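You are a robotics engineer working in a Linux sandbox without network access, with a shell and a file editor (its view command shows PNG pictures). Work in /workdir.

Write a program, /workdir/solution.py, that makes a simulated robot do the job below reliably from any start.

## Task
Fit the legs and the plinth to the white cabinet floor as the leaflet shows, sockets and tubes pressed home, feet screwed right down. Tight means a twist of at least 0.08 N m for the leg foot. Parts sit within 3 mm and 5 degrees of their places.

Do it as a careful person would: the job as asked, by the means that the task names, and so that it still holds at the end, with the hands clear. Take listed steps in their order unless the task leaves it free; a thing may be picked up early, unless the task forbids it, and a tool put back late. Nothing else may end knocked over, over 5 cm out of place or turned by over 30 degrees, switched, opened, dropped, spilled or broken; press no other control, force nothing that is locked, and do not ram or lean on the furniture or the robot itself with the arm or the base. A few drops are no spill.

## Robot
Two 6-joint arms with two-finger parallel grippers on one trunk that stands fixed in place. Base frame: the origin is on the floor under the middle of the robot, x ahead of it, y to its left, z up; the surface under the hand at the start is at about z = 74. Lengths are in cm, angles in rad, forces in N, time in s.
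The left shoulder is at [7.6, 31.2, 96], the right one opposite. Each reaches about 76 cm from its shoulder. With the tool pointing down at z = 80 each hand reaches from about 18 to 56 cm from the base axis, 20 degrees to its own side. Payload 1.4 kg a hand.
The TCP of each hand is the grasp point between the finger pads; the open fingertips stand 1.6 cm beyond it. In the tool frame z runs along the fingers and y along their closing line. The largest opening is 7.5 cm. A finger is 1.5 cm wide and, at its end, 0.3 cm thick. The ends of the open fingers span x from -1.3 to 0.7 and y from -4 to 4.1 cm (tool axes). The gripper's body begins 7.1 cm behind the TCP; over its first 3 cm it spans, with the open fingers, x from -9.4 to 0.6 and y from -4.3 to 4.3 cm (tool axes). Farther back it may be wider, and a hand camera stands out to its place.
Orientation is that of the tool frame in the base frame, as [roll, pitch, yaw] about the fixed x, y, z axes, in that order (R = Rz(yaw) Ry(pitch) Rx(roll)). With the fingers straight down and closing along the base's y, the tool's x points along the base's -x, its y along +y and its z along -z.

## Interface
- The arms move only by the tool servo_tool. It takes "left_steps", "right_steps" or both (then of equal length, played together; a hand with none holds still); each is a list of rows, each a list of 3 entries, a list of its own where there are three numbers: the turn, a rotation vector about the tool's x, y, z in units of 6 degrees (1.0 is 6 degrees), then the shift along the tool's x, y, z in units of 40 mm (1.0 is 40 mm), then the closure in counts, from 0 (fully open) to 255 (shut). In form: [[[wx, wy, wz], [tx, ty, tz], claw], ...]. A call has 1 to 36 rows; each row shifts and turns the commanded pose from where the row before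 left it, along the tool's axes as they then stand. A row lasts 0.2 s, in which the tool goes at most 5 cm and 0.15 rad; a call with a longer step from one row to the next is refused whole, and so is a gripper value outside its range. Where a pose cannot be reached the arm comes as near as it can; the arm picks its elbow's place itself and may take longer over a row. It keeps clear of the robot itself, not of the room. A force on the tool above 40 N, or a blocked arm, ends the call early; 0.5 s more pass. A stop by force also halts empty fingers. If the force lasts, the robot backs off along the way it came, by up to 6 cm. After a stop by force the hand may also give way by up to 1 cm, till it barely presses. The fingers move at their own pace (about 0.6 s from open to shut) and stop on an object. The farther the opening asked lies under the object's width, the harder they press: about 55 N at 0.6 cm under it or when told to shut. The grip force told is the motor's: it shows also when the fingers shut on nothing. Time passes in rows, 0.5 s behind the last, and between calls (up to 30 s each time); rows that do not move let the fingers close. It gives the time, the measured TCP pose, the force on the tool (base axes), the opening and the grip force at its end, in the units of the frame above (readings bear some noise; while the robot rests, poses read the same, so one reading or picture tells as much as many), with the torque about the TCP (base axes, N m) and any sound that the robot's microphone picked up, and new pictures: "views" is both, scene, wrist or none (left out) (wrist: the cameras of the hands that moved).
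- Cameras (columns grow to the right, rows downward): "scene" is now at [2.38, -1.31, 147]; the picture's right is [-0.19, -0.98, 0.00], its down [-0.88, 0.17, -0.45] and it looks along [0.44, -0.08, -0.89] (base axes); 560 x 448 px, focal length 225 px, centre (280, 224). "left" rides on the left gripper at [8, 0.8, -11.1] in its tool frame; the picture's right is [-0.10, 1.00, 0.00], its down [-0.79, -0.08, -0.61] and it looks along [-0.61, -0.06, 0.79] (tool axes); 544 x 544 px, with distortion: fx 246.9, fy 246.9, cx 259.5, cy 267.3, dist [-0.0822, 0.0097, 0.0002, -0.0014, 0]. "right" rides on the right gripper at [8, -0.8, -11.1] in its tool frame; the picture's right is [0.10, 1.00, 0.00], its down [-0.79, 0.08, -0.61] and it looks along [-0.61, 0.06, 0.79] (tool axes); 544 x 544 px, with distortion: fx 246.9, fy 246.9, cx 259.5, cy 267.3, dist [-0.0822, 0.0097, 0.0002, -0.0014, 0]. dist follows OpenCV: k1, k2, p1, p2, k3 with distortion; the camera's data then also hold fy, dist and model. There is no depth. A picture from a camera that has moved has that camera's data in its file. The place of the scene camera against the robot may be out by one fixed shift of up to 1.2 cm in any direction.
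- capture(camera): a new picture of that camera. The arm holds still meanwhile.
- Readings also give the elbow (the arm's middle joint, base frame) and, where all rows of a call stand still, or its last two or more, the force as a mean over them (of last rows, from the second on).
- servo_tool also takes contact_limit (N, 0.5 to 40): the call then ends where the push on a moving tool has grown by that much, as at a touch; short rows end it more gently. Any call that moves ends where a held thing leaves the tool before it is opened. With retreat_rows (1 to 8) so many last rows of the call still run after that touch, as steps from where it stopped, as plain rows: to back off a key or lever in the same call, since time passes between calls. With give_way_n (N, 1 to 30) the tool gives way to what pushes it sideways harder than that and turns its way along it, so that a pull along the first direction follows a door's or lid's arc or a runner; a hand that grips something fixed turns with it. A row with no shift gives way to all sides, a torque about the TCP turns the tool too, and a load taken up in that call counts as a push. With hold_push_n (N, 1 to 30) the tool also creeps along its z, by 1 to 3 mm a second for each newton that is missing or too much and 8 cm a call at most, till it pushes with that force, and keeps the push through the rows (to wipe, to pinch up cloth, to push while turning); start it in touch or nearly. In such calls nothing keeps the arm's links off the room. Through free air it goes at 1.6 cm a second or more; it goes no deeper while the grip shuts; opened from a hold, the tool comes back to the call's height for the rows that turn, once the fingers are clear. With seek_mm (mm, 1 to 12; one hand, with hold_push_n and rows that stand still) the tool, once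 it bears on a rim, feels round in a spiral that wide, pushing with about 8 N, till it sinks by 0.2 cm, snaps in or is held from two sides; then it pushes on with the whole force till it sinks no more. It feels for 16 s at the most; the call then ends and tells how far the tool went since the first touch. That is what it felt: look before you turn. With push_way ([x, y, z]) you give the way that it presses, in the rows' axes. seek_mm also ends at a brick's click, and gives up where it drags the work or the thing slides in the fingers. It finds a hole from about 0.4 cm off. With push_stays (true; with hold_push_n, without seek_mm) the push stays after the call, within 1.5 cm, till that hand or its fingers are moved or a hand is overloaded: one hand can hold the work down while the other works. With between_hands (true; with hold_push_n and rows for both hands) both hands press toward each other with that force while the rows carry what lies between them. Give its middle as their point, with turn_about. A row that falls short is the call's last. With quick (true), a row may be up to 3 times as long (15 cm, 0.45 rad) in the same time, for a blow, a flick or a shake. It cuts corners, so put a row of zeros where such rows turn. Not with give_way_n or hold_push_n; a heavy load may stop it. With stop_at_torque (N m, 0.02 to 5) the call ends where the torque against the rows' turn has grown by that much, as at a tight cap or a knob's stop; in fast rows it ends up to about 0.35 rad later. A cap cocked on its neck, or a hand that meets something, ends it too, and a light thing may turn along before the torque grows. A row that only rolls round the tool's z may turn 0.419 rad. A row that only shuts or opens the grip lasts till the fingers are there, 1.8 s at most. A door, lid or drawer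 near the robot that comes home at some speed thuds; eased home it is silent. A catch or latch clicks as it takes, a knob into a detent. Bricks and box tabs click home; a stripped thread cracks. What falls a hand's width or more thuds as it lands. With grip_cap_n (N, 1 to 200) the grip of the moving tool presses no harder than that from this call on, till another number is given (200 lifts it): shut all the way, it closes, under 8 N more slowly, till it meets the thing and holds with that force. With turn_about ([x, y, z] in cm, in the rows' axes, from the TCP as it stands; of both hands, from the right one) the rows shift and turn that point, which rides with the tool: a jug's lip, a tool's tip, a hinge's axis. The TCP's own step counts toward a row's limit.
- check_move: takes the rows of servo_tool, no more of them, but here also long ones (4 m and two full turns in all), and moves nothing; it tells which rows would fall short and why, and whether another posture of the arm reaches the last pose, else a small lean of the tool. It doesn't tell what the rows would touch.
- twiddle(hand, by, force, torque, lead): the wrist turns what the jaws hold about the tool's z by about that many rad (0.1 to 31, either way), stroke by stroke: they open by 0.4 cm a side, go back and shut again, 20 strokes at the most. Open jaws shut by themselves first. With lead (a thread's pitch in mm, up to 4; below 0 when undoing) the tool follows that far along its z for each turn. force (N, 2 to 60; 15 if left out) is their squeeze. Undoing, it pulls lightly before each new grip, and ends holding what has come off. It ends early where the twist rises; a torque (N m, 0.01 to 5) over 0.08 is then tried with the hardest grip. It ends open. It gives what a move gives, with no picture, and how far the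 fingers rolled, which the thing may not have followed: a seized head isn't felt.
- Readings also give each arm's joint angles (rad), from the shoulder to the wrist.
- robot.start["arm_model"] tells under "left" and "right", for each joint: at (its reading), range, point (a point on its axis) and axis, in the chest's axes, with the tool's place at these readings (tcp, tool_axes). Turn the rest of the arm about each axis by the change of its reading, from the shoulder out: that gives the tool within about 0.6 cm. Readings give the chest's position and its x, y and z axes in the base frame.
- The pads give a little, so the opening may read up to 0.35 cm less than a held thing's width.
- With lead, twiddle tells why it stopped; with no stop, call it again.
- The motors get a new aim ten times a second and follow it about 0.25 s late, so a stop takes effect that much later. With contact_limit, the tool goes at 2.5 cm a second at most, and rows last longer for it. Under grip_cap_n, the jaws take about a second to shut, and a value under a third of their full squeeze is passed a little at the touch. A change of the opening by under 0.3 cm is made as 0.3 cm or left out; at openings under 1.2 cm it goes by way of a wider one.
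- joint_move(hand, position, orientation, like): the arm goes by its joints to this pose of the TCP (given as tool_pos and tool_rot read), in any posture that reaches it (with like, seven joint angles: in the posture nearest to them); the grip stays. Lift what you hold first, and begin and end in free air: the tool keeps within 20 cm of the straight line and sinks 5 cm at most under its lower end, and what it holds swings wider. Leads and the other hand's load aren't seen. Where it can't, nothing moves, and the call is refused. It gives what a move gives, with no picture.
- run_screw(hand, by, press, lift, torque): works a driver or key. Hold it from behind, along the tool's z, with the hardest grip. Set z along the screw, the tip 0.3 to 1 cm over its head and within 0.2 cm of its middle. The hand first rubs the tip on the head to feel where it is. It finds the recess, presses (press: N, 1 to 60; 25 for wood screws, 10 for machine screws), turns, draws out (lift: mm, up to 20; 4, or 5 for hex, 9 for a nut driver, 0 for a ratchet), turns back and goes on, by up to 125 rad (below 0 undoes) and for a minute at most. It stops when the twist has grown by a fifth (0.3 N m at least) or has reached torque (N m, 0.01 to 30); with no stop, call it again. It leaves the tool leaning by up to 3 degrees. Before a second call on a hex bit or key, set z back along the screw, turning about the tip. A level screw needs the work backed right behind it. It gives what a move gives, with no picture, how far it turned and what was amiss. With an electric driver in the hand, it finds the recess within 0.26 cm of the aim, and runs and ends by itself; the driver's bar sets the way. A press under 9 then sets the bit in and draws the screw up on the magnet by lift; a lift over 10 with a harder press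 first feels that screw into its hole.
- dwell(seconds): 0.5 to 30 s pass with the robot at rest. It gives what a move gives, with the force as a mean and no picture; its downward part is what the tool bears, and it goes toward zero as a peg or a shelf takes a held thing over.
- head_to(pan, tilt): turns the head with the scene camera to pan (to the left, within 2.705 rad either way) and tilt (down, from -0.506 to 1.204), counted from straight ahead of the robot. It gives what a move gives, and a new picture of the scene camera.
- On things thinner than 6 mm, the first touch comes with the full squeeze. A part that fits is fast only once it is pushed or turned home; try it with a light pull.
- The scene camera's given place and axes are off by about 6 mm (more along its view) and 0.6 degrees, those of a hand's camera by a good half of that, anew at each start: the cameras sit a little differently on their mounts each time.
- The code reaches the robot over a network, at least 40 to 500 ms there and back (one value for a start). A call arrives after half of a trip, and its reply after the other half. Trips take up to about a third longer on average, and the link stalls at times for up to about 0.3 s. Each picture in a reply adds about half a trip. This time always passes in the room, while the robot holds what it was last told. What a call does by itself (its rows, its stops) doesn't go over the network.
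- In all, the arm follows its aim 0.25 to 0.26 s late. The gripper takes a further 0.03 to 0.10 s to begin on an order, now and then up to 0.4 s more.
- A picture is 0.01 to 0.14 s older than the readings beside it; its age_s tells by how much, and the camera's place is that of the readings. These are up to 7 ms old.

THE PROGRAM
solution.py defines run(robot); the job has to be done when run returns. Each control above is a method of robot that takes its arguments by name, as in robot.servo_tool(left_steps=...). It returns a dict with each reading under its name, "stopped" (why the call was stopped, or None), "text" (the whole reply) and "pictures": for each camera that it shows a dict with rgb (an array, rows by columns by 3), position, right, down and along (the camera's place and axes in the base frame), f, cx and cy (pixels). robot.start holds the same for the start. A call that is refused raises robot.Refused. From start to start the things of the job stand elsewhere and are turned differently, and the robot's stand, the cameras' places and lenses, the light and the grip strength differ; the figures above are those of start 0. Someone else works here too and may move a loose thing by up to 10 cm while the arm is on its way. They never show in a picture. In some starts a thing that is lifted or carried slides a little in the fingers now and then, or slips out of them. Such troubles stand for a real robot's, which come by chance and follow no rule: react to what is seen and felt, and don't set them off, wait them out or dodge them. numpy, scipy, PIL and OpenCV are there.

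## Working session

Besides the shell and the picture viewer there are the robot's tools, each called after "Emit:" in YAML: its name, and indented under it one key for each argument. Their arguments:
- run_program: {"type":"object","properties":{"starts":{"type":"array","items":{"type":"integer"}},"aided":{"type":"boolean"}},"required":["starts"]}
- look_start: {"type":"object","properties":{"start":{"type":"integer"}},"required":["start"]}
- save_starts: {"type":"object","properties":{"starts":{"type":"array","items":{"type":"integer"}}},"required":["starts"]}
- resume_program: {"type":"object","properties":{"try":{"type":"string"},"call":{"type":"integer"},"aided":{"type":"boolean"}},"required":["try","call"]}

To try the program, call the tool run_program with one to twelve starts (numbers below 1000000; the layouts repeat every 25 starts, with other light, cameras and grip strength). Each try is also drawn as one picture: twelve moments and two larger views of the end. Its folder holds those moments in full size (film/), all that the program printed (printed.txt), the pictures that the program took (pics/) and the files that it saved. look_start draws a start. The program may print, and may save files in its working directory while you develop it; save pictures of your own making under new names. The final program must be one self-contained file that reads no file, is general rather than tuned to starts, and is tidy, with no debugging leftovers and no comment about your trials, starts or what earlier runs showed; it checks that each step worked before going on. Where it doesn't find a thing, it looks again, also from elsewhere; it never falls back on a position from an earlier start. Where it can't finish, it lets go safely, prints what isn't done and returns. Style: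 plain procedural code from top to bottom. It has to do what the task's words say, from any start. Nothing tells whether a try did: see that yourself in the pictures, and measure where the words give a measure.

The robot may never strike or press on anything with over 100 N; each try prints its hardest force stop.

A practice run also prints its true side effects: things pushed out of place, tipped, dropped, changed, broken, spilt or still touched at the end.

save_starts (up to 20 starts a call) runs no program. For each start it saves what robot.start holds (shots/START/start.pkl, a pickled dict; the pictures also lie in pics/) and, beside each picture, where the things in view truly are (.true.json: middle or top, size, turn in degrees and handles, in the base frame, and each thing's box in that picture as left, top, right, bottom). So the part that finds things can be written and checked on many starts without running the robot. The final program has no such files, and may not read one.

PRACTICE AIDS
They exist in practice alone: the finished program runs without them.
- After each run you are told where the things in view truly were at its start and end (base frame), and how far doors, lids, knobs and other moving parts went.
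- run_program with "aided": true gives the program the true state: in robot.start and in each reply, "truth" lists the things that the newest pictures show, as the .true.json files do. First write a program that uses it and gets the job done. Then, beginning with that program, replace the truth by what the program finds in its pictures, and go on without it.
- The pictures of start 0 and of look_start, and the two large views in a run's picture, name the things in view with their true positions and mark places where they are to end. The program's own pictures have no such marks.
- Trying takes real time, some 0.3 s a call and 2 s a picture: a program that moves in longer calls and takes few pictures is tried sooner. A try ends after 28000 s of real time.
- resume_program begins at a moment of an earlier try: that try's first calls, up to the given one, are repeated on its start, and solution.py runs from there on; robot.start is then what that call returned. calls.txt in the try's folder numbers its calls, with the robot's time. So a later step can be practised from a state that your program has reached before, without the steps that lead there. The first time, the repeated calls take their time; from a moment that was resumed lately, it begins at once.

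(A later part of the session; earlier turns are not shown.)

```bash
cd /workdir && cat src/e_camera.py src/f_fit.py exp/dev.py
```

```text
# ---------------------------------------------------------------- cameras

def make_view(picture, pose):
    lens = np.array([[picture["f"], 0, picture["cx"]],
                     [0, picture.get("fy", picture["f"]), picture["cy"]], [0, 0, 1]])
    rgb = np.asarray(picture["rgb"], np.float32)
    free = np.zeros(rgb.shape[:2], np.float32)
    free[3:-3, 3:-3] = 1
    return Record(rgb=rgb, smooth=cv2.GaussianBlur(rgb, (0, 0), 0.6), free=free, pose=pose, arm=None,
                           lens=lens, dist=np.asarray(picture.get("dist", np.zeros(5)), float))


def project(view, points, pose=None):
    """Pixels of points; those behind the camera or far outside its field land far off."""
    pose = view.pose if pose is None else pose
    local = (points - spot(pose)) @ pose[:3, :3]
    x, y = np.moveaxis(np.clip(local[..., :2] / np.maximum(local[..., 2:], 1e-3), -3, 3), -1, 0)
    k1, k2, p1, p2, k3 = view.dist
    r2 = x * x + y * y
    radial = 1 + r2 * (k1 + r2 * (k2 + r2 * k3))
    bent = np.stack([x * radial + 2 * p1 * x * y + p2 * (r2 + 2 * x * x),
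                     y * radial + 2 * p2 * x * y + p1 * (r2 + 2 * y * y)], -1)
    return bent * np.diag(view.lens)[:2] + view.lens[:2, 2]


def rays(view, pixels):
    flat = cv2.undistortPointsIter(np.array(pixels, float).reshape(-1, 1, 2), view.lens, view.dist,
                                   None, None, (cv2.TERM_CRITERIA_COUNT, 20, 0))[:, 0]
    return unit(np.c_[flat, np.ones(len(flat))]) @ view.pose[:3, :3].T


def sample(image, pixels):
    """Values of an image at pixels given as (rows, columns, 2); zero outside it."""
    return cv2.remap(image, np.ascontiguousarray(pixels, np.float32), None, cv2.INTER_LINEAR)


def plane_grid(xs, ys, z):
    return np.stack(np.broadcast_arrays(xs[:, None], ys[None], z), -1)


def warmth(rgb):
    """High on wood, about zero on white, grey and black, whatever the shade."""
    return (rgb[..., 0] - rgb[..., 2]) / (rgb[..., 0] + rgb[..., 2] + 10)


def find_floor(view):
    """The pose of the cabinet floor in the base frame: a white board with wood all round."""
    cell = 0.25
    grid = plane_grid(np.arange(10, 95, cell), np.arange(-60, 60, cell), TABLE_HEIGHT + FLOOR_TOP)
    top = sample(view.rgb, project(view, grid))
    white = np.log(top[..., 2] + 10) - 3 * warmth(top)
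    around = plane_grid(np.arange(-80, 81) * cell, np.arange(-80, 81) * cell, 0)
    best = (0.35, None)
    for yaw in np.arange(-20, 20.1, 0.5) * DEG:
        outside = (abs(apply(turn(Z, -yaw), around))[..., :2] - FLOOR_HALF).max(-1)
        pattern = (np.clip(-outside / 0.3, -1, 1) * (abs(outside) < 2.5)).astype(np.float32)
        band = (abs(outside) < 2.5).astype(np.float32)
        pattern -= band * pattern.sum() / band.sum()
        match = cv2.matchTemplate(white, pattern / (band.sum() / 2), cv2.TM_CCORR)
        _, score, _, (j, i) = cv2.minMaxLoc(match)
        if score > best[0]:
            best = (score, shift(grid[i + 80, j + 80] - FLOOR_TOP * Z) @ turn(Z, yaw))
    return best[1]


def dark_dots(view):
    """Middles and areas of the small dark dots on white."""
    smooth = cv2.GaussianBlur(view.rgb, (0, 0), 0.8)
    grey = smooth.mean(2)
    ground = cv2.morphologyEx(grey, cv2.MORPH_CLOSE, np.ones((31, 31)))
    shade = grey / (ground + 1)
    count, labels, stats, _ = cv2.connectedComponentsWithStats((shade < 0.7).astype(np.uint8))
    dots = []
    for label in range(1, count):
        x, y, w, h, area = stats[label]
        if not 6 <= area <= 900 or area < 0.45 * w * h or min(x, y) < 4 or max(x + w, y + h) > len(grey) - 4:
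            continue
        box = np.s_[y - 4:y + h + 4, x - 4:x + w + 4]
        dot = cv2.dilate((labels[box] == label).astype(np.uint8), np.ones((3, 3)))
        ring = cv2.dilate(dot, np.ones((5, 5))) > cv2.dilate(dot, np.ones((3, 3)))
        level = np.median(grey[box][ring])
        if level < 60 or grey[box][ring].min() < 0.82 * level or warmth(smooth[box][ring].mean(0)) > 0.13:
            continue
        weight = np.clip((0.9 - grey[box] / level) / 0.35, 0, 1) * dot
        rows, columns = np.mgrid[box]
        if weight.sum() > 3:
            dots.append([np.average(columns, weights=weight), np.average(rows, weights=weight), area])
    return np.array(dots).reshape(-1, 3)


def match_holes(view, slack):
    """Pair dots with the floor's holes; the camera may point off by slack."""
    dots = dark_dots(view)
    if len(dots) < 2:
        return dots[:0, :2], HOLES[:0]
    seen = rays(view, dots[:, :2])
    far = norm(HOLES - spot(view.pose), axis=1)
    expected = unit(HOLES - spot(view.pose))
    sides = [project(view, HOLES + HOLE_RADIUS * d) - project(view, HOLES) for d in (X, Y)]
    areas = np.pi * abs(sides[0][:, 0] * sides[1][:, 1] - sides[0][:, 1] * sides[1][:, 0])
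    alike = abs(np.log((dots[:, 2:] + 8) / (1.15 * areas + 8))) < 0.4 + 2 * slack
    i, j = np.nonzero(alike & (norm(seen[:, None] - expected, axis=2) < slack))
    if not len(i):
        return dots[:0, :2], HOLES[:0]
    rolls = np.linspace(-0.5, 0.5, 7)[:, None] * slack
    turns = (turn(expected[j], rolls) @ turn(np.cross(seen[i], expected[j]))).reshape(-1, 4, 4)
    misses = norm(apply(turns, seen)[:, :, None] - expected, axis=3) * far + 99 * ~alike
    reach = min(0.3 + 8 * slack, 1.8)
    misses = misses[np.maximum(0, 1 - misses.min(1) / reach).sum(1).argmax()]
    found = misses.min(0) < reach
    return dots[misses.argmin(0)[found], :2], HOLES[found]


def calibrate(arm, view):
    """Refine the arm's errors, and this view's pose, on the holes that it shows."""
    _, rates = jacobian(lambda e: step_to(view.pose, camera_pose(arm, e)), arm.errors)
    jitter = np.diag(np.r_[np.full(3, 0.04), np.full(3, 0.1 * DEG)] ** 2)
    doubt = rates @ arm.doubt @ rates.T + jitter
    slack = 0.02 + 2 * np.sqrt(np.trace(doubt[3:, 3:]) + np.trace(doubt[:3, :3]) / 900)
    pixels, holes = match_holes(view, slack)
    while len(holes) >= (9 if slack > 0.15 else 3):
        step = np.zeros(6)
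        for _ in range(4):
            miss, slope = jacobian(
                lambda s: (project(view, holes, nudged(view.pose, s)) - pixels).ravel() / 0.25, step)
            known = slope.T @ slope + inv(doubt)
            step -= np.linalg.solve(known, slope.T @ miss + inv(doubt) @ step)
        miss = norm(miss.reshape(-1, 2), axis=1)
        if miss.max() < 2.5:
            if step @ inv(doubt) @ step < 40:
                gain = arm.doubt @ rates.T @ inv(doubt)
                arm.errors = arm.errors + gain @ step
                arm.doubt = arm.doubt - gain @ (doubt - inv(known)) @ gain.T
                arm.q = true_angles(arm, arm.errors)
            view.pose = nudged(view.pose, step)
            return len(holes)
        keep = miss < miss.max()
        pixels, holes = pixels[keep], holes[keep]
    return 0


def mask_hand(view):
    """Mark the pixels that the fingers and their rails cover."""
    finger = np.array([[0.7, 0, 1.7], [-0.9, 0, 1.7], [-4.5, 0, -2.2], [-7.5, 0, -5], [0.7, 0.3, 1.7],
                       [0.7, 2.4, -5], [0.7, 2.4, -7], [0.7, 0, -7]]) + Y * view.arm.opening / 2
    rails = np.array([[x, y, z] for x, z in [(-9.4, -4), (0.7, -5.8), (0.7, -12)] for y in (-5, 5)])
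    for solid in (finger, finger * [1, -1, 1], rails):
        corners = cv2.convexHull(np.rint(project(view, apply(view.tool, solid))).astype(np.int32))
        cv2.fillConvexPoly(view.free, corners, 0)
        cv2.polylines(view.free, [corners], True, 0, 5)


def hand_view(arm):
    """The picture that came with the last move, or else a new one."""
    if arm.name not in arm.reply["pictures"] or arm.reply is job.robot.start:
        send(arm, [arm.command], picture=True)
    view = make_view(arm.reply["pictures"].pop(arm.name), camera_pose(arm, arm.errors))
    view.arm = arm
    view.holes = calibrate(arm, view)
    view.tool = view.pose @ inv(nudged(arm.mount, arm.errors[12:18]))
    mask_hand(view)
    return view


# ---------------------------------------------------------------- fitting shapes to pictures

def in_sight(view, points, ignore=()):
    """Which points lie in the picture, with neither the hand nor a known thing before them."""
    clear = sample(view.free, project(view, points)[None])[0] > 0.99
    eye = spot(view.pose)
    for thing in job.things + job.bench:
        if thing not in ignore and clear.any():
            into = inv(thing.pose)
            if norm(np.cross(unit(points - eye), middle(thing) - eye), axis=1).min() < thing.kind.size:
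                clear &= ~blocked(thing.kind.shape, apply(into, points + 0.15 * unit(eye - points)), spot(into, eye))
    return clear


def darker(view, points, others):
    """How much darker (as a logarithm) points look than others; zero where they are hidden."""
    clear = in_sight(view, points) & in_sight(view, others)
    if clear.sum() < 3:
        return 0.0
    light = np.median(sample(view.smooth, project(view, np.array([points[clear], others[clear]]))).mean(2), 1)
    return np.log((light[1] + 1) / (light[0] + 1))


def contrast(change, level):
    """How surely a change of colour per pixel is an edge, from 0 to 1."""
    power = np.mean(change ** 2, -1)
    return power / (power + (0.8 + 0.012 * level.mean(-1)) ** 2)


def edge_peaks(view, pixels, normals, reach):
    """Offsets and strengths of the picture's edges along each normal."""
    offsets = np.arange(-reach - 1, reach + 2)
    colours = sample(view.smooth, pixels[:, None] + offsets[:, None] * normals[:, None])
    along = normals[:, None, ::-1] * [1.2, -1.2]
    for sign in (-1, 1):
        colours += sample(view.smooth, pixels[:, None] + offsets[:, None] * normals[:, None] + sign * along)
    change = np.gradient(colours / 3, axis=1)
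    size = norm(change, axis=2)
    before, here, after = size[:, :-2], size[:, 1:-1], size[:, 2:]
    fine = np.clip((after - before) / (2 * np.maximum(2 * here - before - after, 1e-6)), -0.5, 0.5)
    strength = contrast(change, colours / 3)[:, 1:-1] * (here >= before) * (here > after)
    return offsets[1:-1] + fine, strength


def spread(shifts, degrees):
    """The steps by which a pose may be off, along and about the work frame's axes."""
    sizes = np.r_[shifts, np.array(degrees) * DEG]
    return np.diag(sizes)[sizes > 0]


def fit(view, kind, pose, spread, ignore=()):
    """Fit a part's edges to a picture. The rows of spread are the steps by which it may be off.

    Gives the pose, the share of the edges in sight that were found, and their length in cm.
    """
    amounts = np.zeros(len(spread))
    for stage in range(3):
        now = nudged(pose, amounts @ spread)
        edges = outline(kind, spot(inv(now), spot(view.pose)))
        edges = edges[in_sight(view, apply(now, edges[:, :3]), ignore)]
        if len(edges) < 12:
            return pose, 0.0, 0.0
        pixels, rates = jacobian(lambda a: project(view, apply(nudged(pose, a @ spread), edges[:, :3])), amounts)
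        along = project(view, apply(now, edges[:, :3] + 0.01 * edges[:, 3:])) - pixels
        normals = unit(along)[:, ::-1] * [1, -1]
        slope = np.einsum("na,nak->nk", normals, rates)
        sight = unit(spot(inv(now), spot(view.pose)) - edges[:, :3])
        lengths = kind.gap * norm(np.cross(edges[:, 3:], sight), axis=1)
        reach = int(np.clip(2.5 * norm(slope, axis=1).max(), 4, 40)) if stage == 0 else 5
        offsets, strength = edge_peaks(view, pixels, normals, reach)
        blur = max(1.3, reach / 10)
        steps = np.zeros((1, len(spread)))
        if stage == 0:
            field = cv2.GaussianBlur(strength, (0, 1), blur) * blur * 2.5
            trials = np.random.default_rng(0).normal(size=(1500, len(spread))) * np.linspace(0, 1.3, 1500)[:, None] ** 0.4
            columns = np.clip(np.rint(trials @ slope.T).astype(int) + reach, 0, 2 * reach)
            merit = np.minimum(field, 1)[np.arange(len(edges)), columns] @ lengths - 0.1 * np.sum(trials ** 2, 1)
            steps = np.r_[steps, trials[np.argsort(-merit)[:6]]]
        for width in np.geomspace(blur, 0.7, 6):
            miss = offsets - (steps @ slope.T)[..., None]
            pull = strength * np.exp(-0.5 * (miss / width) ** 2)
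            share = pull / (pull.sum(2, keepdims=True) + 0.15) * lengths[:, None] * 4
            known = np.einsum("sn,na,nb->sab", share.sum(2), slope, slope) + np.eye(len(spread))
            wanted = np.sum(share * offsets, 2) @ slope - amounts
            steps = np.linalg.solve(known, wanted[..., None])[..., 0]
        found = pull.max(2) @ lengths
        best = np.argmax(found - 0.1 * np.sum((amounts + steps) ** 2, 1))
        amounts = amounts + steps[best]
    return nudged(pose, amounts @ spread), found[best] / lengths.sum(), lengths.sum()



# ======== dev harness
import pickle, time, os, sys, types
sys.modules['rec'] = types.ModuleType('rec'); sys.modules['rec'].Record = Record; Record.__module__ = 'rec'
np.set_printoptions(precision=2, suppress=True, linewidth=200)
DEV = SimpleNamespace(all={}, stats=[], n=0, tag='', truth=[], F=None, clock=0, calls=0)
class Spy:
    def __init__(s, r):
        s.r = r; s.start = r.start; s.Refused = r.Refused; s.note(r.start)
    def note(s, out):
        if 'clock' in out: DEV.clock = out['clock']
        if out.get('truth') is not None:
            DEV.truth = out['truth']
            for t in DEV.truth: DEV.all[t['name'], tuple(t['centre'])] = t
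            for t in DEV.truth:
                if DEV.F is None and t['name'] == 'plinth board': DEV.F = np.array([t['centre'][0] + .5, t['centre'][1] + 41.6, 74])
    def __getattr__(s, k):
        f = getattr(s.r, k)
        def g(**kw):
            DEV.calls += 1
            out = f(**kw); s.note(out)
            for key in out:
                if 'sound' in key or 'heard' in key: out[key] in ('snap',None) or print(f'      {key}: {out[key]}')
            return out
        return g
def truth(name):
    return [(np.array(t['centre']) - DEV.F, t['yaw'], t['tilt']) for t in DEV.truth if name in t['name']]
def near_truth(name, p):
    L = truth(name)
    return min(L, key=lambda t: norm(t[0] - p)) if L else None
def dump(view):
    d = dict(rgb=view.rgb.astype(np.uint8), pose=view.pose, lens=view.lens, dist=view.dist, tag=DEV.tag, truth=DEV.truth, F=DEV.F, call=DEV.calls)
    if view.arm: d.update(hand=view.arm.name, tool=view.tool, opening=view.arm.opening, holes=view.holes)
    d['job'] = {k: v for k, v in vars(job).items() if k != 'robot'}
    keep = [a.reply for a in job.arms]
    for a in job.arms: a.reply = {k: v for k, v in a.reply.items() if k != 'pictures'}
    for a in job.arms:
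        if hasattr(a, 'sample_view'): a.sample_view.free = a.sample_view.free.astype(np.uint8)
    pickle.dump(d, open(f'v{DEV.n:03d}.pkl', 'wb')); view.n = DEV.n; DEV.n += 1
    for a, r in zip(job.arms, keep): a.reply = r
_hand_view = hand_view
def hand_view(arm):
    v = _hand_view(arm); dump(v); return v
import builtins
_log = []
def print(*a):
    if not _log: _log.append(open('log.txt', 'w'))
    builtins.print(f'{DEV.calls:4d} {DEV.clock:4.0f}', *a, file=_log[0], flush=True)
def restore(robot, run, n):
    import glob
    d = pickle.load(open(sorted(glob.glob(f'/workdir/runs/{run}*'))[-1] + f'/v{n:03d}.pkl', 'rb'))
    DEV.F = d['F']; DEV.calls = d['call']; DEV.n = n + 1
    vars(job).update(d['job']); job.robot = Spy(robot)
    return rekind()
def rekind():
    kinds = {k.name: k for k in globals().values() if isinstance(k, SimpleNamespace) and hasattr(k, 'edges')}
    for t in job.things + job.bench + [a.load for a in job.arms if a.load]: t.kind = kinds.get(t.kind.name, t.kind)
    return job.arms
KINDS = {k.name: k for k in (SOCKET, TUBE, CLIP, FOOT, PLINTH)}
def true_thing(t, F):
    k = KINDS[t['name']]; c = np.array(t['centre']) - F; yaw = t['yaw']; tilt = t['tilt']
    if k is TUBE and tilt > 45: yaw += 180
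    if k is CLIP: yaw += 90
    if k is PLINTH: yaw += 90
    return make_thing(k, shift(c) @ turn(Z, yaw * DEG) @ turn(Y, (tilt if tilt > 8 else 0) * DEG) @ shift(-k.middle))
def true_bench(F):
    return [make_thing(k, np.eye(4)) for k in (make_kind('table',[box((-22,48),(-65,65),(-3,0))],gap=4), FLOOR, STOPS)] + [make_thing(TRUNK, shift(-F)),make_thing(BLOCK,shift([-8,-28.5,0])),make_thing(RACK,shift([-.5,-41.15,0])@turn(Z,-90*DEG))]
def true_goals(kind, leg):
    if kind is PLINTH: return shift([8.6, 0, kind.home])[None]
    return shift(LEGS[leg] + kind.home * Z) @ turn(Z, np.arange(kind.symmetry) * 2 * np.pi / kind.symmetry)
def mmdeg(d): return '[%s | %s]' % (' '.join('%.1f' % x for x in d[:3] * 10), ' '.join('%.1f' % x for x in d[3:] / DEG))
def versus(kind, P):
    c = spot(P, kind.middle); t = near_truth(kind.name, c) if DEV.F is not None else None
    return '' if t is None else '<%s y%.0f t%.0f/%.0f>' % (' '.join('%.1f' % x for x in (c - t[0]) * 10), t[1], t[2], lean(P) / DEG)
def guess_note(found, peak, best, others, strict):
    c = spot(best.pose, best.kind.middle)
    if not DEV.all: return
    t = min(DEV.all.values(), key=lambda t: norm(t['centre'] - DEV.F - c)); d = c - t['centre'] + DEV.F
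    good = t['name'] == best.kind.name and norm(d) < 1 and (abs(lean(best.pose) / DEG - t['tilt']) < 20 or best.kind is TUBE)
    DEV.stats.append((good, best.kind.name, best.merit, best.edges, best.area, others[0].merit))
    if good != found and (found or not strict): print('   guess BAD', found, c.round(), t['name'], t['tilt'], d.round(1), 'pk%.2f' % peak, ' | '.join('%s%.0f %.0f/%.0f e%.0f' % (g.kind.name.split()[1], lean(g.pose) / DEG, g.merit, g.area, g.edges) for g in [best] + others[:2]))
def true_mouth(P):
    c = spot(P, TUBE.middle); L = [t for t in DEV.all.values() if t['name'] == 'leg tube']
    if not L: return 0
    t = min(L, key=lambda t: norm(t['centre'] - DEV.F - c))
    return np.sign(true_thing(t, DEV.F).pose[:3, 2] @ P[:3, 2])
def mouth_note(view, pose):
    u, f, d = view.uneven; del view.uneven
    open('mouth.txt', 'a').write('%d %.3f %.2f %.0f %d %.0f %.0f\n' % (true_mouth(pose) * np.sign(f), u, abs(f), d, getattr(view, 'n', -1), *spot(pose, TUBE.middle)[:2]))
def survey_note():
    print('SURVEY v%d' % (DEV.n - 1), [len(loose(k)) for k in SMALL_PARTS + [PLINTH]], 'mouth', np.array([t.mouth * (true_mouth(t.pose) or 1) for t in loose(TUBE)]), [(b.kind.name[:3], *spot(b.pose)[:2].round().tolist()) for b in job.bench[4:]], job.bench[0].kind.low[:2])
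```

```bash
cd /workdir && for s in 10 3 2 19; do echo "== $s"; grep -E "SETBACK|FITTED" runs/019_start$s/log.txt | cut -c1-170; done
```

```text
== 10
  59  199   FITTED leg socket 0 v20 0.56 37 [0.1 -0.3 -0.6 | 0.0 0.0 -0.1] <-0.0 0.0 0.2 y-180 t0/0>
  71  225   FITTED leg socket 1 v24 0.57 49 [-0.4 0.3 -0.9 | 0.0 0.0 0.1] <-0.0 0.0 0.2 y-90 t0/0>
  88  264   FITTED leg socket 2 v28 0.54 49 [-0.2 0.6 -1.6 | 0.0 0.0 -0.1] <0.0 0.0 1.2 y-180 t0/0>
 114  322   FITTED leg socket 3 v32 0.56 49 [-0.0 0.2 -1.1 | 0.0 0.0 -0.1] <0.0 0.0 1.2 y90 t0/0>
 127  356   FITTED leg tube 0 v35 0.64 25 [-0.3 -0.6 -1.9 | 0.0 0.0 0.0] <-0.0 0.0 1.0 y-61 t0/0>
 141  393   FITTED leg tube 1 v38 0.64 21 [-0.9 -0.8 -1.4 | 0.0 0.0 0.0] <1.0 0.0 1.0 y-125 t0/0>
 183  507 SETBACK the tube does not snap into its socket
 200  622 SETBACK a pose is out of reach
== 3
  62  209   FITTED leg socket 0 v23 0.54 49 [0.1 0.2 -0.6 | 0.0 0.0 -0.1] <-0.0 0.0 0.2 y0 t0/0>
  85  268   FITTED leg socket 1 v27 0.64 53 [0.7 -0.9 -2.4 | 0.0 0.0 -0.3] <-0.0 0.0 1.2 y0 t0/0>
 104  317   FITTED leg socket 2 v31 0.57 44 [0.6 0.0 -1.7 | 0.0 0.0 0.0] <0.0 1.0 0.2 y-90 t0/0>
 124  365   FITTED leg socket 3 v35 0.60 47 [-0.2 -0.3 -0.3 | 0.0 0.0 0.1] <0.0 0.0 0.2 y90 t1/0>
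 160  453 SETBACK the left arm was stopped: stopped in row 3 (left hand): the arm was blocked; the commanded pose is now the measured one
 252  744 SETBACK the leg tube does not go onto its seat
== 2
  55  209   FITTED leg socket 0 v21 0.55 42 [0.7 -0.7 -1.0 | 0.0 0.0 0.1] <-0.0 0.0 0.2 y-90 t0/0>
  73  259   FITTED leg socket 1 v25 0.64 45 [0.1 0.7 -3.1 | 0.0 0.0 0.1] <-0.0 0.0 0.2 y0 t1/0>
 114  358   FITTED leg socket 2 v30 0.58 42 [0.1 -0.5 -0.5 | 0.0 0.0 -0.2] <0.0 0.0 0.2 y0 t0/0>
 135  412   FITTED leg socket 3 v34 0.55 49 [-0.4 0.1 -0.3 | 0.0 0.0 0.1] <-1.0 0.0 0.2 y180 t1/0>
 146  461 SETBACK the leg tube is not where it was
 167  596 SETBACK the leg tube is not where it was
== 19
  90  302   FITTED leg socket 0 v26 0.49 44 [0.8 0.1 -1.5 | 0.0 0.0 -0.2] <-0.0 0.0 0.2 y180 t0/0>
  91  306 SETBACK the leg socket is not where it was
 163  516   FITTED leg socket 1 v45 0.53 39 [0.4 -0.3 0.3 | 0.0 0.0 -0.1] <1.0 0.0 1.2 y0 t0/0>
 192  585   FITTED leg socket 2 v49 0.38 41 [0.1 -0.0 -0.2 | 0.0 0.0 -0.4] <1.0 -1.0 0.2 y0 t1/0>
 210  626   FITTED leg socket 3 v53 0.63 54 [0.3 1.1 1.8 | 0.0 0.0 0.3] <1.0 0.0 0.2 y180 t1/0>
 236  696   FITTED leg tube 0 v58 0.67 25 [0.2 0.7 -0.4 | 0.0 0.0 0.0] <1.0 0.0 1.0 y-98 t0/0>
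 238  707 SETBACK the leg tube is not where it was
 285  857 SETBACK the left arm was stopped: stopped in row 4 (left hand): the arm was blocked (hand on something outside); the commanded pose is now the measured one
```

```bash
cd /workdir && cut -c1-200 runs/019_start10/log.txt | head -170
```

```text
  26  103   closer [[13, 21, 2], [20, 41, 2], [11, 49, 2]]
  27  127 SURVEY v16 [4, 4, 2, 4, 1] mouth [0.72 0.72 0.63 1.03] [('blo', -8.0, -28.0), ('lea', 27.0, 13.0), ('rac', 0.0, -42.0)] [-20.17 -64.54]
  27  127 take leg socket [ 0. 23.  2.] left slant 20 moves 1 cost 8
  28  134   close v17 0.53 45 cover 0.93 holes 5 [-0.2 -0.8 -0.0 | 0.0 0.0 -1.5] <-0.2 0.2 -0.5 y-67 t0/0>
  30  138   shut 3.98 [-0.2 -0.8 0.9 | -0.3 -0.3 0.3]
  32  146   in hand v18 holes 6 still 0.56 31 [-0.2 -1.1 0.3 | 0.0 -0.0 -0.3] <0.5 -1.0 -0.5 y-180 t1/0> slid 0.74 [-0.2 -2.8 -0.0 | -2.2 -0.0 -0.1] <0.5 -2.1 -0.8 y-180 t1/2>
  32  146   hover slant 20 v18 q [-0.75  1.21 -0.97  1.09 -0.3   0.72]
  33  148     land [0.1 1.4 -0.1 | 0.1 0.3 0.1]
  34  151     land [0.7 0.0 0.2 | -0.3 -0.4 0.1]
  35  152     seen v19 holes 4 0.69 [1.1 0.3 -0.2 | -0.3 -0.4 0.4] felt [0.7 0.1 -0.5 | -0.3 -0.4 0.0] <-0.0 -1.6 -0.7 y-180 t2/0>
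  36  154     land [3.0 -2.1 -0.1 | -0.4 -0.4 0.2]
  37  157     land [-1.2 2.2 0.3 | 0.3 0.2 -0.0]
  38  159     land [-1.3 1.2 -0.8 | 0.3 0.2 -0.0]
  39  162     land [-0.4 0.0 -0.8 | 0.3 0.2 -0.1]
  40  163     15N [-0.7 0.1 7.4 | 0.1 0.1 -0.1]  [6.6, -6.3, 14.9]
  41  164     23N [-1.3 0.6 7.4 | 0.1 0.1 -0.1]  [-1.6, 2.3, 21.5]
  42  166     31N [-2.9 2.4 2.8 | 0.5 0.5 -0.1]  [3.1, -2.5, 28.2]
  44  170     land [-2.7 -0.1 -0.8 | 0.3 0.5 -0.1]
  45  172     land [1.1 -1.1 0.2 | -0.5 -0.5 0.0]
  46  174     land [2.5 -2.4 -0.1 | -0.4 -0.5 -0.1]
  47  177     land [-1.9 1.8 -1.3 | 0.5 0.5 0.0]
  48  178     15N [-0.4 1.5 7.3 | 0.0 0.0 -0.0]  [6.4, -6.1, 15.7]
  49  179     28N [-0.8 2.8 7.0 | 0.3 0.0 -0.0]  [0.6, -0.6, 26.7]
  51  184     land [-1.3 -0.2 -2.7 | 0.1 0.1 -0.2]
  52  186     land [-0.1 0.8 -3.1 | 0.0 0.1 0.2]
  53  189     land [1.1 -0.5 -3.7 | -0.2 -0.2 -0.5]
  54  192     land [1.1 -1.0 -2.4 | -0.1 -0.2 -0.2]
  55  193     15N [-0.0 -1.0 3.9 | -0.1 -0.2 -0.4]  [-5.7, 6.5, 13.0]
  56  194     28N [-0.3 -0.2 -1.9 | 0.3 0.1 -0.4] snap [-0.8, 0.0, 25.3]
  59  199   FITTED leg socket 0 v20 0.56 37 [0.1 -0.3 -0.6 | 0.0 0.0 -0.1] <-0.0 0.0 0.2 y-180 t0/0>
  59  199 take leg socket [-9. 22.  2.] left slant 0 moves 1 cost 6
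  60  205   close v21 0.55 48 cover 0.94 holes 4 [1.7 -2.4 -0.0 | 0.0 0.0 -1.9] <0.7 -0.4 -0.5 y-96 t0/0>
  62  209   shut 3.98 [-0.2 0.1 1.4 | -0.1 0.1 -0.1]
  64  214   in hand v22 holes 0 still 0.53 32 [1.0 0.2 -0.3 | 0.0 -0.0 0.2] <1.3 0.2 -0.9 y-90 t0/0> slid 0.65 [2.0 0.1 -0.1 | 0.0 -2.5 0.3] <1.6 0.2 -0.8 y-90 t0/2>
  64  214   hover slant 0 v22 q [-0.39  0.91 -0.39  1.07 -0.05 -0.45]
  65  216     land [0.2 0.3 -0.4 | 0.0 0.1 0.1]
  66  217     seen v23 holes 0 0.54 [0.6 0.1 -0.0 | -0.1 -0.1 0.6] felt [0.7 -0.0 -0.1 | -0.1 -0.1 0.1] <0.6 0.2 0.5 y-90 t1/0>
  67  218     15N [1.4 0.1 5.5 | -0.1 -0.2 0.5]  [-1.6, 0.4, 12.2]
  68  220     23N [1.4 -0.0 0.3 | -0.1 -0.1 0.5] snap [-5.3, 2.5, 19.8]
  71  225   FITTED leg socket 1 v24 0.57 49 [-0.4 0.3 -0.9 | 0.0 0.0 0.1] <-0.0 0.0 0.2 y-90 t0/0>
  71  225 take leg socket [-8. 36.  2.] left slant 0 moves 1 cost 6
  72  230   close v25 0.54 49 cover 0.95 holes 0 [-0.4 -0.5 0.0 | 0.0 0.0 -2.1] <0.6 0.5 -0.5 y-142 t0/0>
  74  234   shut 3.98 [-0.9 -0.4 0.2 | -0.0 0.1 -0.1]
  76  241   in hand v26 holes 0 still 0.48 31 [1.8 0.1 0.0 | -0.0 -0.0 -0.0] <2.0 0.2 -1.5 y180 t0/0> slid 0.62 [2.9 0.0 0.3 | -0.0 -2.7 0.0] <2.3 0.1 -1.2 y180 t0/3>
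  76  241   hover slant 0 v26 q [-0.92  0.99 -0.56  1.15 -0.06 -0.97]
  77  244     land [0.1 -1.1 0.9 | -0.2 -0.2 -0.1]
  78  246     land [-2.2 1.0 -0.6 | 0.0 0.4 0.0]
  79  248     land [0.9 -0.4 -2.4 | 0.0 -0.1 -0.1]
  80  251     land [-0.8 1.8 -2.9 | 0.1 0.0 0.1]
  81  252     seen v27 holes 0 0.55 [-1.2 1.4 -0.7 | -0.0 -0.0 0.3] felt [-0.6 1.3 -1.8 | -0.0 -0.0 0.1] <-0.2 0.4 -0.2 y-180 t1/0>
  82  254     land [0.3 -0.2 -0.3 | -0.1 -0.1 0.2]
  83  256     15N [0.2 -0.4 5.6 | -0.1 -0.0 0.2]  [3.6, -4.6, 14.1]
  84  257     23N [0.7 -0.6 4.5 | -0.1 -0.1 0.2]  [-0.4, 0.8, 21.1]
  85  258     31N [-0.6 0.1 -0.6 | 0.2 0.1 0.2] snap [-2.7, 2.1, 28.1]
  88  264   FITTED leg socket 2 v28 0.54 49 [-0.2 0.6 -1.6 | 0.0 0.0 -0.1] <0.0 0.0 1.2 y-180 t0/0>
  88  264 take leg socket [ 9. 36.  2.] left slant 0 moves 1 cost 6
  89  270   close v29 0.53 48 cover 0.96 holes 0 [-0.2 0.2 0.0 | 0.0 0.0 -0.4] <0.8 0.2 -0.5 y138 t0/0>
  91  274   shut 3.98 [-0.5 1.1 0.9 | 0.0 0.0 0.3]
  93  281   in hand v30 holes 0 still 0.52 31 [1.6 0.1 0.3 | 0.0 -0.0 -0.6] <0.8 -0.1 -2.3 y90 t0/0> slid 0.70 [2.4 0.1 0.8 | 0.0 -2.5 -0.6] <1.0 -0.1 -1.8 y90 t0/3>
  93  281   hover slant 0 v30 q [-0.54  0.46  0.37  0.74 -0.06 -0.6 ]
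  94  284     land [-4.3 1.1 0.4 | 0.4 0.4 -0.3]
  95  286     land [-1.1 0.6 0.0 | 0.0 0.1 -0.2]
  96  289     land [-1.5 0.7 0.1 | 0.0 0.3 0.2]
  97  291     land [-2.5 1.6 0.2 | 0.2 0.6 0.2]
  98  292     seen v31 holes 0 0.67 [-2.7 1.6 0.3 | 0.2 0.7 0.6] felt [-2.7 1.6 0.5 | 0.2 0.7 0.1] <2.5 -0.4 -1.2 y91 t3/1>
  99  295     land [-0.6 1.2 -0.3 | 0.1 0.3 0.2]
 100  297     land [2.4 -0.6 -0.6 | -0.1 -0.3 0.2]
 101  300     land [4.8 -2.4 -0.7 | -0.4 -0.9 -0.1]
 102  302     land [3.1 -2.0 -0.3 | -0.3 -0.5 -0.1]
 103  304     15N [3.0 -2.3 8.2 | -0.3 -0.5 -0.1]  [-2.6, 1.8, 13.2]
 104  305     23N [2.9 -1.9 7.6 | -0.2 -0.4 -0.1]  [-2.8, 1.2, 21.9]
 105  306     31N [2.3 -1.5 6.6 | -0.1 -0.2 -0.1]  [-1.9, 1.0, 28.7]
 107  310     land [-0.9 -0.3 -1.5 | -0.0 0.1 -0.3]
 108  312     land [-0.7 -0.7 -0.7 | -0.0 0.0 0.1]
 109  315     land [-0.1 0.3 -0.7 | 0.0 0.0 0.0]
 110  316     15N [2.3 -0.3 5.1 | -0.3 -0.4 -0.3]  [0.0, 1.2, 11.3]
 111  317     28N [2.5 -0.2 -0.9 | -0.2 -0.2 -0.3] snap [-2.0, 0.2, 21.7]
 114  322   FITTED leg socket 3 v32 0.56 49 [-0.0 0.2 -1.1 | 0.0 0.0 -0.1] <0.0 0.0 1.2 y90 t0/0>
 114  322 take leg tube [ 8. 23.  4.] left slant 20 moves 1 cost 5
 115  332   close v33 0.82 30 cover 0.54 holes 0 [-0.5 -2.5 0.0 | 0.0 0.0 0.0] <0.5 -3.5 0.0 y-80 t0/0>
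 117  336   shut 3.1 [0.7 1.7 2.0 | -0.0 -0.2 0.1]
 119  343   in hand v34 holes 0 still 0.54 20 [-0.8 1.2 0.4 | -0.0 0.0 0.0] <1.6 -0.4 1.3 y-61 t0/0> slid 0.59 [-1.2 1.5 -0.5 | 2.5 2.6 0.1] <3.1 -2.0 0.3 y-61 t0/4>
 119  343   hover slant 20 v34 q [-0.78  1.08 -0.92  1.07 -0.05 -0.06]
 120  345     land [-2.0 -0.0 -1.4 | -0.0 -0.0 0.0]
 121  348     land [-0.0 -0.2 -5.6 | 0.2 0.0 -0.4]
 122  349     down [-0.2 0.3 6.1 | -0.1 -0.1 0.1] <0.8 0.3 0.1 y-61 t0/0>
 123  350     5N [0.1 0.0 6.4 | -0.1 -0.1 0.1]
 124  351     13N [0.7 -0.4 0.1 | -0.1 -0.2 0.1] snap [8.7, -8.4, 11.7]
 127  356   FITTED leg tube 0 v35 0.64 25 [-0.3 -0.6 -1.9 | 0.0 0.0 0.0] <-0.0 0.0 1.0 y-61 t0/0>
 127  356 take leg tube [15. 25.  2.] left slant 40 moves 1 cost 10
 128  367   close v36 0.60 29 cover 0.83 holes 0 [1.1 -3.0 0.1 | 0.0 0.0 2.2] <-0.3 -3.3 0.1 y-113 t90/90>
 130  371   shut 3.08 [-1.5 -0.0 -3.0 | -0.1 0.2 0.1]
 132  379   in hand v37 holes 0 still 0.65 15 [-0.1 -1.0 0.8 | 0.0 -0.0 0.0] <-0.9 -1.7 -1.7 y-124 t1/0> slid 0.74 [-0.4 -0.4 1.6 | 0.6 0.1 0.7] <-1.1 -1.6 -0.9 y-124 t1/1>
 132  379   hover slant 50 v37 q [-0.79  0.78  0.12  0.72  0.83  1.48]
 133  382     land [0.9 -0.5 0.3 | -0.2 -0.2 0.2]
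 134  383     down [0.4 -0.8 14.8 | -0.1 -0.1 -0.2] <-0.7 -1.7 -0.2 y-125 t0/0>
 135  384     5N [-1.4 -3.1 10.6 | -1.2 0.7 -0.2]
 136  386     13N [-2.7 -3.6 2.0 | -1.4 1.4 -0.1]  [2.9, 1.5, 8.3]
 137  387     17N [-2.4 -3.5 1.4 | -1.4 1.2 -0.1]  [0.3, 4.2, 15.9]
 138  388     21N [-1.8 -2.8 -0.5 | -1.1 1.0 -0.1] snap [2.2, 0.8, 19.7]
 141  393   FITTED leg tube 1 v38 0.64 21 [-0.9 -0.8 -1.4 | 0.0 0.0 0.0] <1.0 0.0 1.0 y-125 t0/0>
 141  393 take leg tube [15. 51.  2.] left slant 10 moves 2 cost 14
 143  406   close v39 0.70 29 cover 0.91 holes 0 [1.7 -0.1 0.0 | -0.0 -0.0 0.7] <2.5 0.4 -0.0 y-155 t90/90>
 145  410   shut 3.1 [-3.1 0.4 -3.5 | -0.2 0.5 0.0]
 147  420   in hand v40 holes 0 still 0.57 10 [-0.2 -0.7 0.5 | 0.0 -0.0 -0.0] <0.1 -1.2 -2.5 y172 t90/90> slid 0.68 [0.2 0.9 2.6 | 0.3 0.1 -0.0] <0.4 0.4 -0.6 y172 t90/90>
 150  426 take leg tube [-2.  0.  3.] right slant 50 moves 1 cost 8
 152  440   close v41 0.74 27 cover 0.84 holes 0 [-4.8 1.6 0.0 | 0.0 0.0 -0.2] <0.0 1.6 -0.0 y180 t90/90>
 154  445   shut 3.1 [0.0 -0.2 0.8 | -0.1 -0.3 -0.1]
 156  455   in hand v42 holes 0 still 0.71 12 [-0.8 -0.2 0.2 | 0.0 -0.0 -0.0] <-1.9 1.6 -0.2 y-56 t1/0> slid 0.69 [-0.2 0.1 0.6 | 0.3 -0.4 -0.4] <-1.7 1.6 0.2 y-56 t1/1>
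 156  455   hover slant 40 v42 q [0.23 0.3  0.7  0.52 0.71 1.53]
 157  457     land [0.1 0.2 0.3 | 0.1 0.0 -0.0]
 158  459     down [0.6 0.6 16.2 | 0.2 -0.0 0.0] <-1.4 1.5 -0.8 y-56 t1/0>
 159  460     5N [0.4 0.8 16.8 | 0.3 -0.0 0.1]
 160  462     land [-3.6 -0.5 -0.3 | -0.1 0.5 0.2]
 161  464     land [-1.3 -0.1 -0.3 | -0.0 0.2 0.1]
 162  466     down [2.3 0.2 16.2 | 0.3 0.4 -0.3] <-1.5 1.1 -0.8 y-56 t1/0>
 163  467     5N [2.5 0.8 17.0 | 0.4 0.4 -0.3]
 164  470     land [3.7 -0.1 -0.5 | 0.1 -0.4 -0.2]
 165  472     land [1.9 -0.5 -0.6 | -0.1 -0.2 -0.2]
 166  475     land [-1.4 1.0 -1.0 | 0.0 0.0 0.2]
 167  477     land [0.9 0.6 -1.0 | 0.1 -0.2 0.1]
 168  479     down [-2.5 0.8 11.4 | 0.2 -0.1 -0.0] <-1.5 0.6 -0.6 y-56 t1/0>
 169  480     5N [-1.9 0.6 11.3 | 0.1 -0.2 0.0]
 170  481     13N [-1.6 -1.8 2.5 | -1.8 -0.8 0.7]  [-1.8, 3.4, 6.4]
 171  482     17N [-1.7 -1.3 -0.1 | -1.6 -0.7 0.7]  [-1.3, 4.3, 16.1]
 172  483     21N [-2.0 -0.9 -0.9 | -1.4 -0.4 0.6]  [-1.9, 2.3, 20.9]
 178  499     tips 16N [-4.2 -4.5 -9.3 | -1.3 1.3 0.1] 
 179  500     tips 24N [-4.9 -4.3 -10.1 | -1.2 1.5 0.1] 
 180  502     tips 32N [-6.6 -5.4 -11.5 | -1.3 1.8 0.2] 
 183  507 SETBACK the tube does not snap into its socket
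 195  566   closer [[-3, -35, 2], [-9, -11, 6], [5, -10, 4], [20, 41, 2]]
 197  605 SURVEY v53 [0, 1, 2, 4, 1] mouth [0.86] [('blo', -8.0, -28.0), ('lea', 27.0, 13.0), ('rac', 0.0, -42.0)] [-20.17 -64.54]
 197  605 take leg tube [24. 40.  2.] left slant 20 moves 2 cost 15
 198  618   close v54 0.64 30 cover 0.94 holes 0 [2.2 -2.6 0.0 | 0.0 -0.0 -1.4] <2.8 -3.5 -0.0 y159 t90/90>
 200  622   shut 3.1 [-2.1 1.1 -1.6 | -0.0 0.3 0.1]
 200  622 SETBACK a pose is out of reach
```

```bash
cd /workdir && awk '$1>=124 && $1<=200' runs/019_start3/log.txt | cut -c1-190 | head -60; echo; awk '$1>=135' runs/019_start2/log.txt | cut -c1-190 | head -30
```

```text
 124  365   FITTED leg socket 3 v35 0.60 47 [-0.2 -0.3 -0.3 | 0.0 0.0 0.1] <0.0 0.0 0.2 y90 t1/0>
 124  365 take leg tube [-1. 49.  2.] left slant 30 moves 1 cost 9
 125  373   close v36 0.77 26 cover 0.94 holes 0 [2.1 1.4 -0.0 | 0.0 0.0 3.2] <2.0 0.2 -0.1 y-57 t90/90>
 127  377   shut 3.13 [-1.4 0.8 -2.1 | 0.0 0.3 -0.0]
 130  388   in hand v37 holes 0 still 0.73 16 [-0.5 0.5 -0.5 | -0.0 0.0 0.0] <-1.3 0.0 -1.3 y119 t1/1> slid 0.74 [-0.6 0.6 -0.5 | 0.0 0.1 -0.1] <-1.3 0.1 -1.3 y119 t1/1>
 130  388   hover slant 61 v37 q [-0.87  1.11 -0.66  0.02 -0.15  0.01]
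 131  391     land [-1.0 -0.8 -0.0 | -0.2 -0.0 0.1]
 132  392     down [-0.4 -1.4 14.0 | -0.3 -0.2 0.0] <-0.5 -0.2 -1.0 y119 t0/0>
 133  394     5N [-0.5 -1.4 13.6 | -0.3 -0.1 0.0]
 134  396     land [-1.3 -2.8 2.5 | -0.5 -0.2 -0.1]
 135  399     land [-3.9 1.2 -2.5 | 0.6 0.8 -0.2]
 136  402     land [-2.9 0.9 -5.0 | 0.3 0.2 -0.3]
 137  405     land [3.6 -2.6 0.5 | -0.6 -0.7 0.1]
 138  407     down [5.9 -1.4 14.9 | -0.3 -0.5 0.1] <-1.5 -0.2 -2.1 y119 t0/1>
 139  408     5N [7.0 -3.2 17.5 | -0.9 -0.9 0.1]
 140  411     land [5.3 3.3 -0.3 | -0.2 -0.3 0.5]
 141  413     land [2.4 1.1 -0.1 | -0.0 -0.2 0.2]
 142  416     land [1.1 -0.1 1.0 | 0.0 -0.1 0.0]
 143  418     down [-2.4 -0.4 12.9 | -0.3 -0.3 0.2] <-1.6 -0.2 -2.1 y119 t0/0>
 144  419     5N [-1.8 -1.0 12.5 | -0.6 -0.6 0.1]
 145  422     land [-6.1 -0.3 -3.1 | 0.4 0.5 -0.1]
 146  425     land [-0.2 -2.9 1.6 | -0.4 -0.3 -0.3]
 147  428     land [-0.2 -1.7 -0.1 | 0.0 0.1 -0.2]
 148  430     land [-1.0 1.6 -4.2 | 0.2 -0.1 0.1]
 149  432     down [1.9 2.1 15.2 | -0.2 -0.3 -0.0] <-1.3 0.3 -1.8 y119 t0/0>
 150  433     5N [2.6 0.3 17.3 | -0.7 -0.7 -0.1]
 151  436     land [4.0 5.5 -1.3 | 0.4 0.2 0.7]
 152  439     land [2.6 -0.8 3.2 | -0.4 -0.4 0.1]
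 153  442     land [-1.9 1.7 -2.1 | 0.6 0.5 -0.1]
 154  445     land [-1.2 0.1 -2.4 | 0.1 0.2 -0.0]
 155  446     down [-2.1 -3.0 15.3 | -0.0 0.1 -0.1] <-1.1 -1.0 -0.7 y119 t1/0>
 156  448     5N [-3.2 -1.6 9.7 | 0.0 0.1 -0.1]
 157  449     13N [-3.3 -1.8 1.3 | 0.0 0.1 -0.1]  [5.4, -8.2, 9.9]
 158  450     17N [-4.8 -1.7 -1.3 | 0.1 0.2 -0.2]  [5.6, -6.8, 15.9]
 160  453 SETBACK the left arm was stopped: stopped in row 3 (left hand): the arm was blocked; the commanded pose is now the measured one
 162  463       heard: pop
 178  530   closer [[0, 48, 2], [8, 28, 2], [15, 21, 2], [18, 34, 2]]
 184  581 SURVEY v50 [0, 4, 2, 4, 1] mouth [-2.45  2.71  2.88  0.49] [('blo', -8.0, -28.0), ('lea', 26.0, -3.0), ('rac', 0.0, -42.0)] [-21.49 -65.36]
 184  581 take leg tube [ 0. 44.  2.] left slant 30 moves 1 cost 9
 185  591   close v51 0.44 26 cover 0.99 holes 0 [2.4 -3.2 0.0 | 0.0 0.0 0.6] <1.0 -0.2 -6.0 y18 t99/90>
 187  595   shut 3.08 [-0.3 1.2 -0.4 | -0.2 0.2 0.0]
 190  606   in hand v52 holes 0 still 0.49 19 [0.8 0.0 -0.4 | -0.0 -0.0 -0.0] <2.1 -6.9 1.2 y150 t8/1> slid 0.54 [-1.3 3.4 0.8 | 4.1 2.7 1.7] <2.0 -6.5 2.3 y150 t8/4>
 190  606   hover slant 61 v52 q [-0.88  1.09 -0.67  0.05 -0.15  0.01]
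 191  609     land [-2.7 -3.0 3.4 | -0.6 0.0 -0.1]
 192  611     land [0.6 -0.0 4.0 | -0.1 0.0 0.1]
 193  613     down [3.2 -2.3 20.4 | -0.7 -0.6 0.1] <2.7 -6.9 0.4 y150 t7/1>
 194  614     5N [3.9 -3.5 22.3 | -0.9 -0.8 0.1]
 195  617     land [0.7 -0.6 3.8 | 0.1 -0.0 -0.2]
 196  619     down [8.2 -5.3 20.8 | -1.3 -1.3 -0.1] <2.2 -7.4 0.8 y150 t6/2>
 197  620     5N [8.8 -6.3 22.5 | -1.5 -1.4 -0.1]
 198  623     land [3.0 3.1 4.7 | -0.1 0.1 0.5]
 199  625     land [0.0 0.8 3.2 | 0.0 -0.1 0.2]
 200  627     down [-0.1 -3.5 21.4 | -0.7 -0.7 0.0] <2.4 -7.0 1.4 y150 t7/1>

 135  412   FITTED leg socket 3 v34 0.55 49 [-0.4 0.1 -0.3 | 0.0 0.0 0.1] <-1.0 0.0 0.2 y180 t1/0>
 135  412 take leg tube [ 4. 26.  2.] left slant 0 moves 2 cost 13
 137  427   close v35 0.72 33 cover 0.91 holes 0 [0.1 -2.3 -0.1 | -0.0 0.0 -1.2] <-0.8 -2.3 -0.1 y87 t90/90>
 139  432   shut 3.1 [-0.4 2.2 -0.5 | 0.1 0.0 0.3]
 141  440   in hand v36 holes 0 still 0.31 12 [0.4 -0.7 -0.2 | 0.0 0.0 0.0] <-2.3 -1.0 -0.2 y-54 t90/90> slid 0.69 [2.4 -0.0 1.1 | 0.1 -0.5 0.0] <-0.3 -0.3 0.7 y-54 t90/90>
 144  448 take leg tube [-8.  0.  3.] right slant 60 moves 1 cost 8
 146  461   close v37 0.34 24 cover 0.00 holes 0 [-1.7 -0.6 -0.3 | 0.0 0.0 -0.0] <-1.7 1.5 -0.4 y-90 t90/90>
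 146  461 SETBACK the leg tube is not where it was
 158  531   closer [[-12, 0, 3], [8, 39, 2], [14, 25, 2], [13, 48, 2]]
 165  579 SURVEY v51 [0, 4, 2, 4, 1] mouth [-1.41  1.32  3.51  3.91] [('blo', -8.0, -28.0), ('lea', 28.0, 2.0), ('rac', 0.0, -41.0)] [-21.14 -64.27]
 165  579 take leg tube [-8. -0.  3.] right slant 60 moves 1 cost 8
 167  596   close v52 0.39 24 cover 0.00 holes 0 [0.4 0.9 -0.3 | 0.0 -0.0 -0.4] <-1.6 1.2 -0.3 y-90 t90/90>
 167  596 SETBACK the leg tube is not where it was
```

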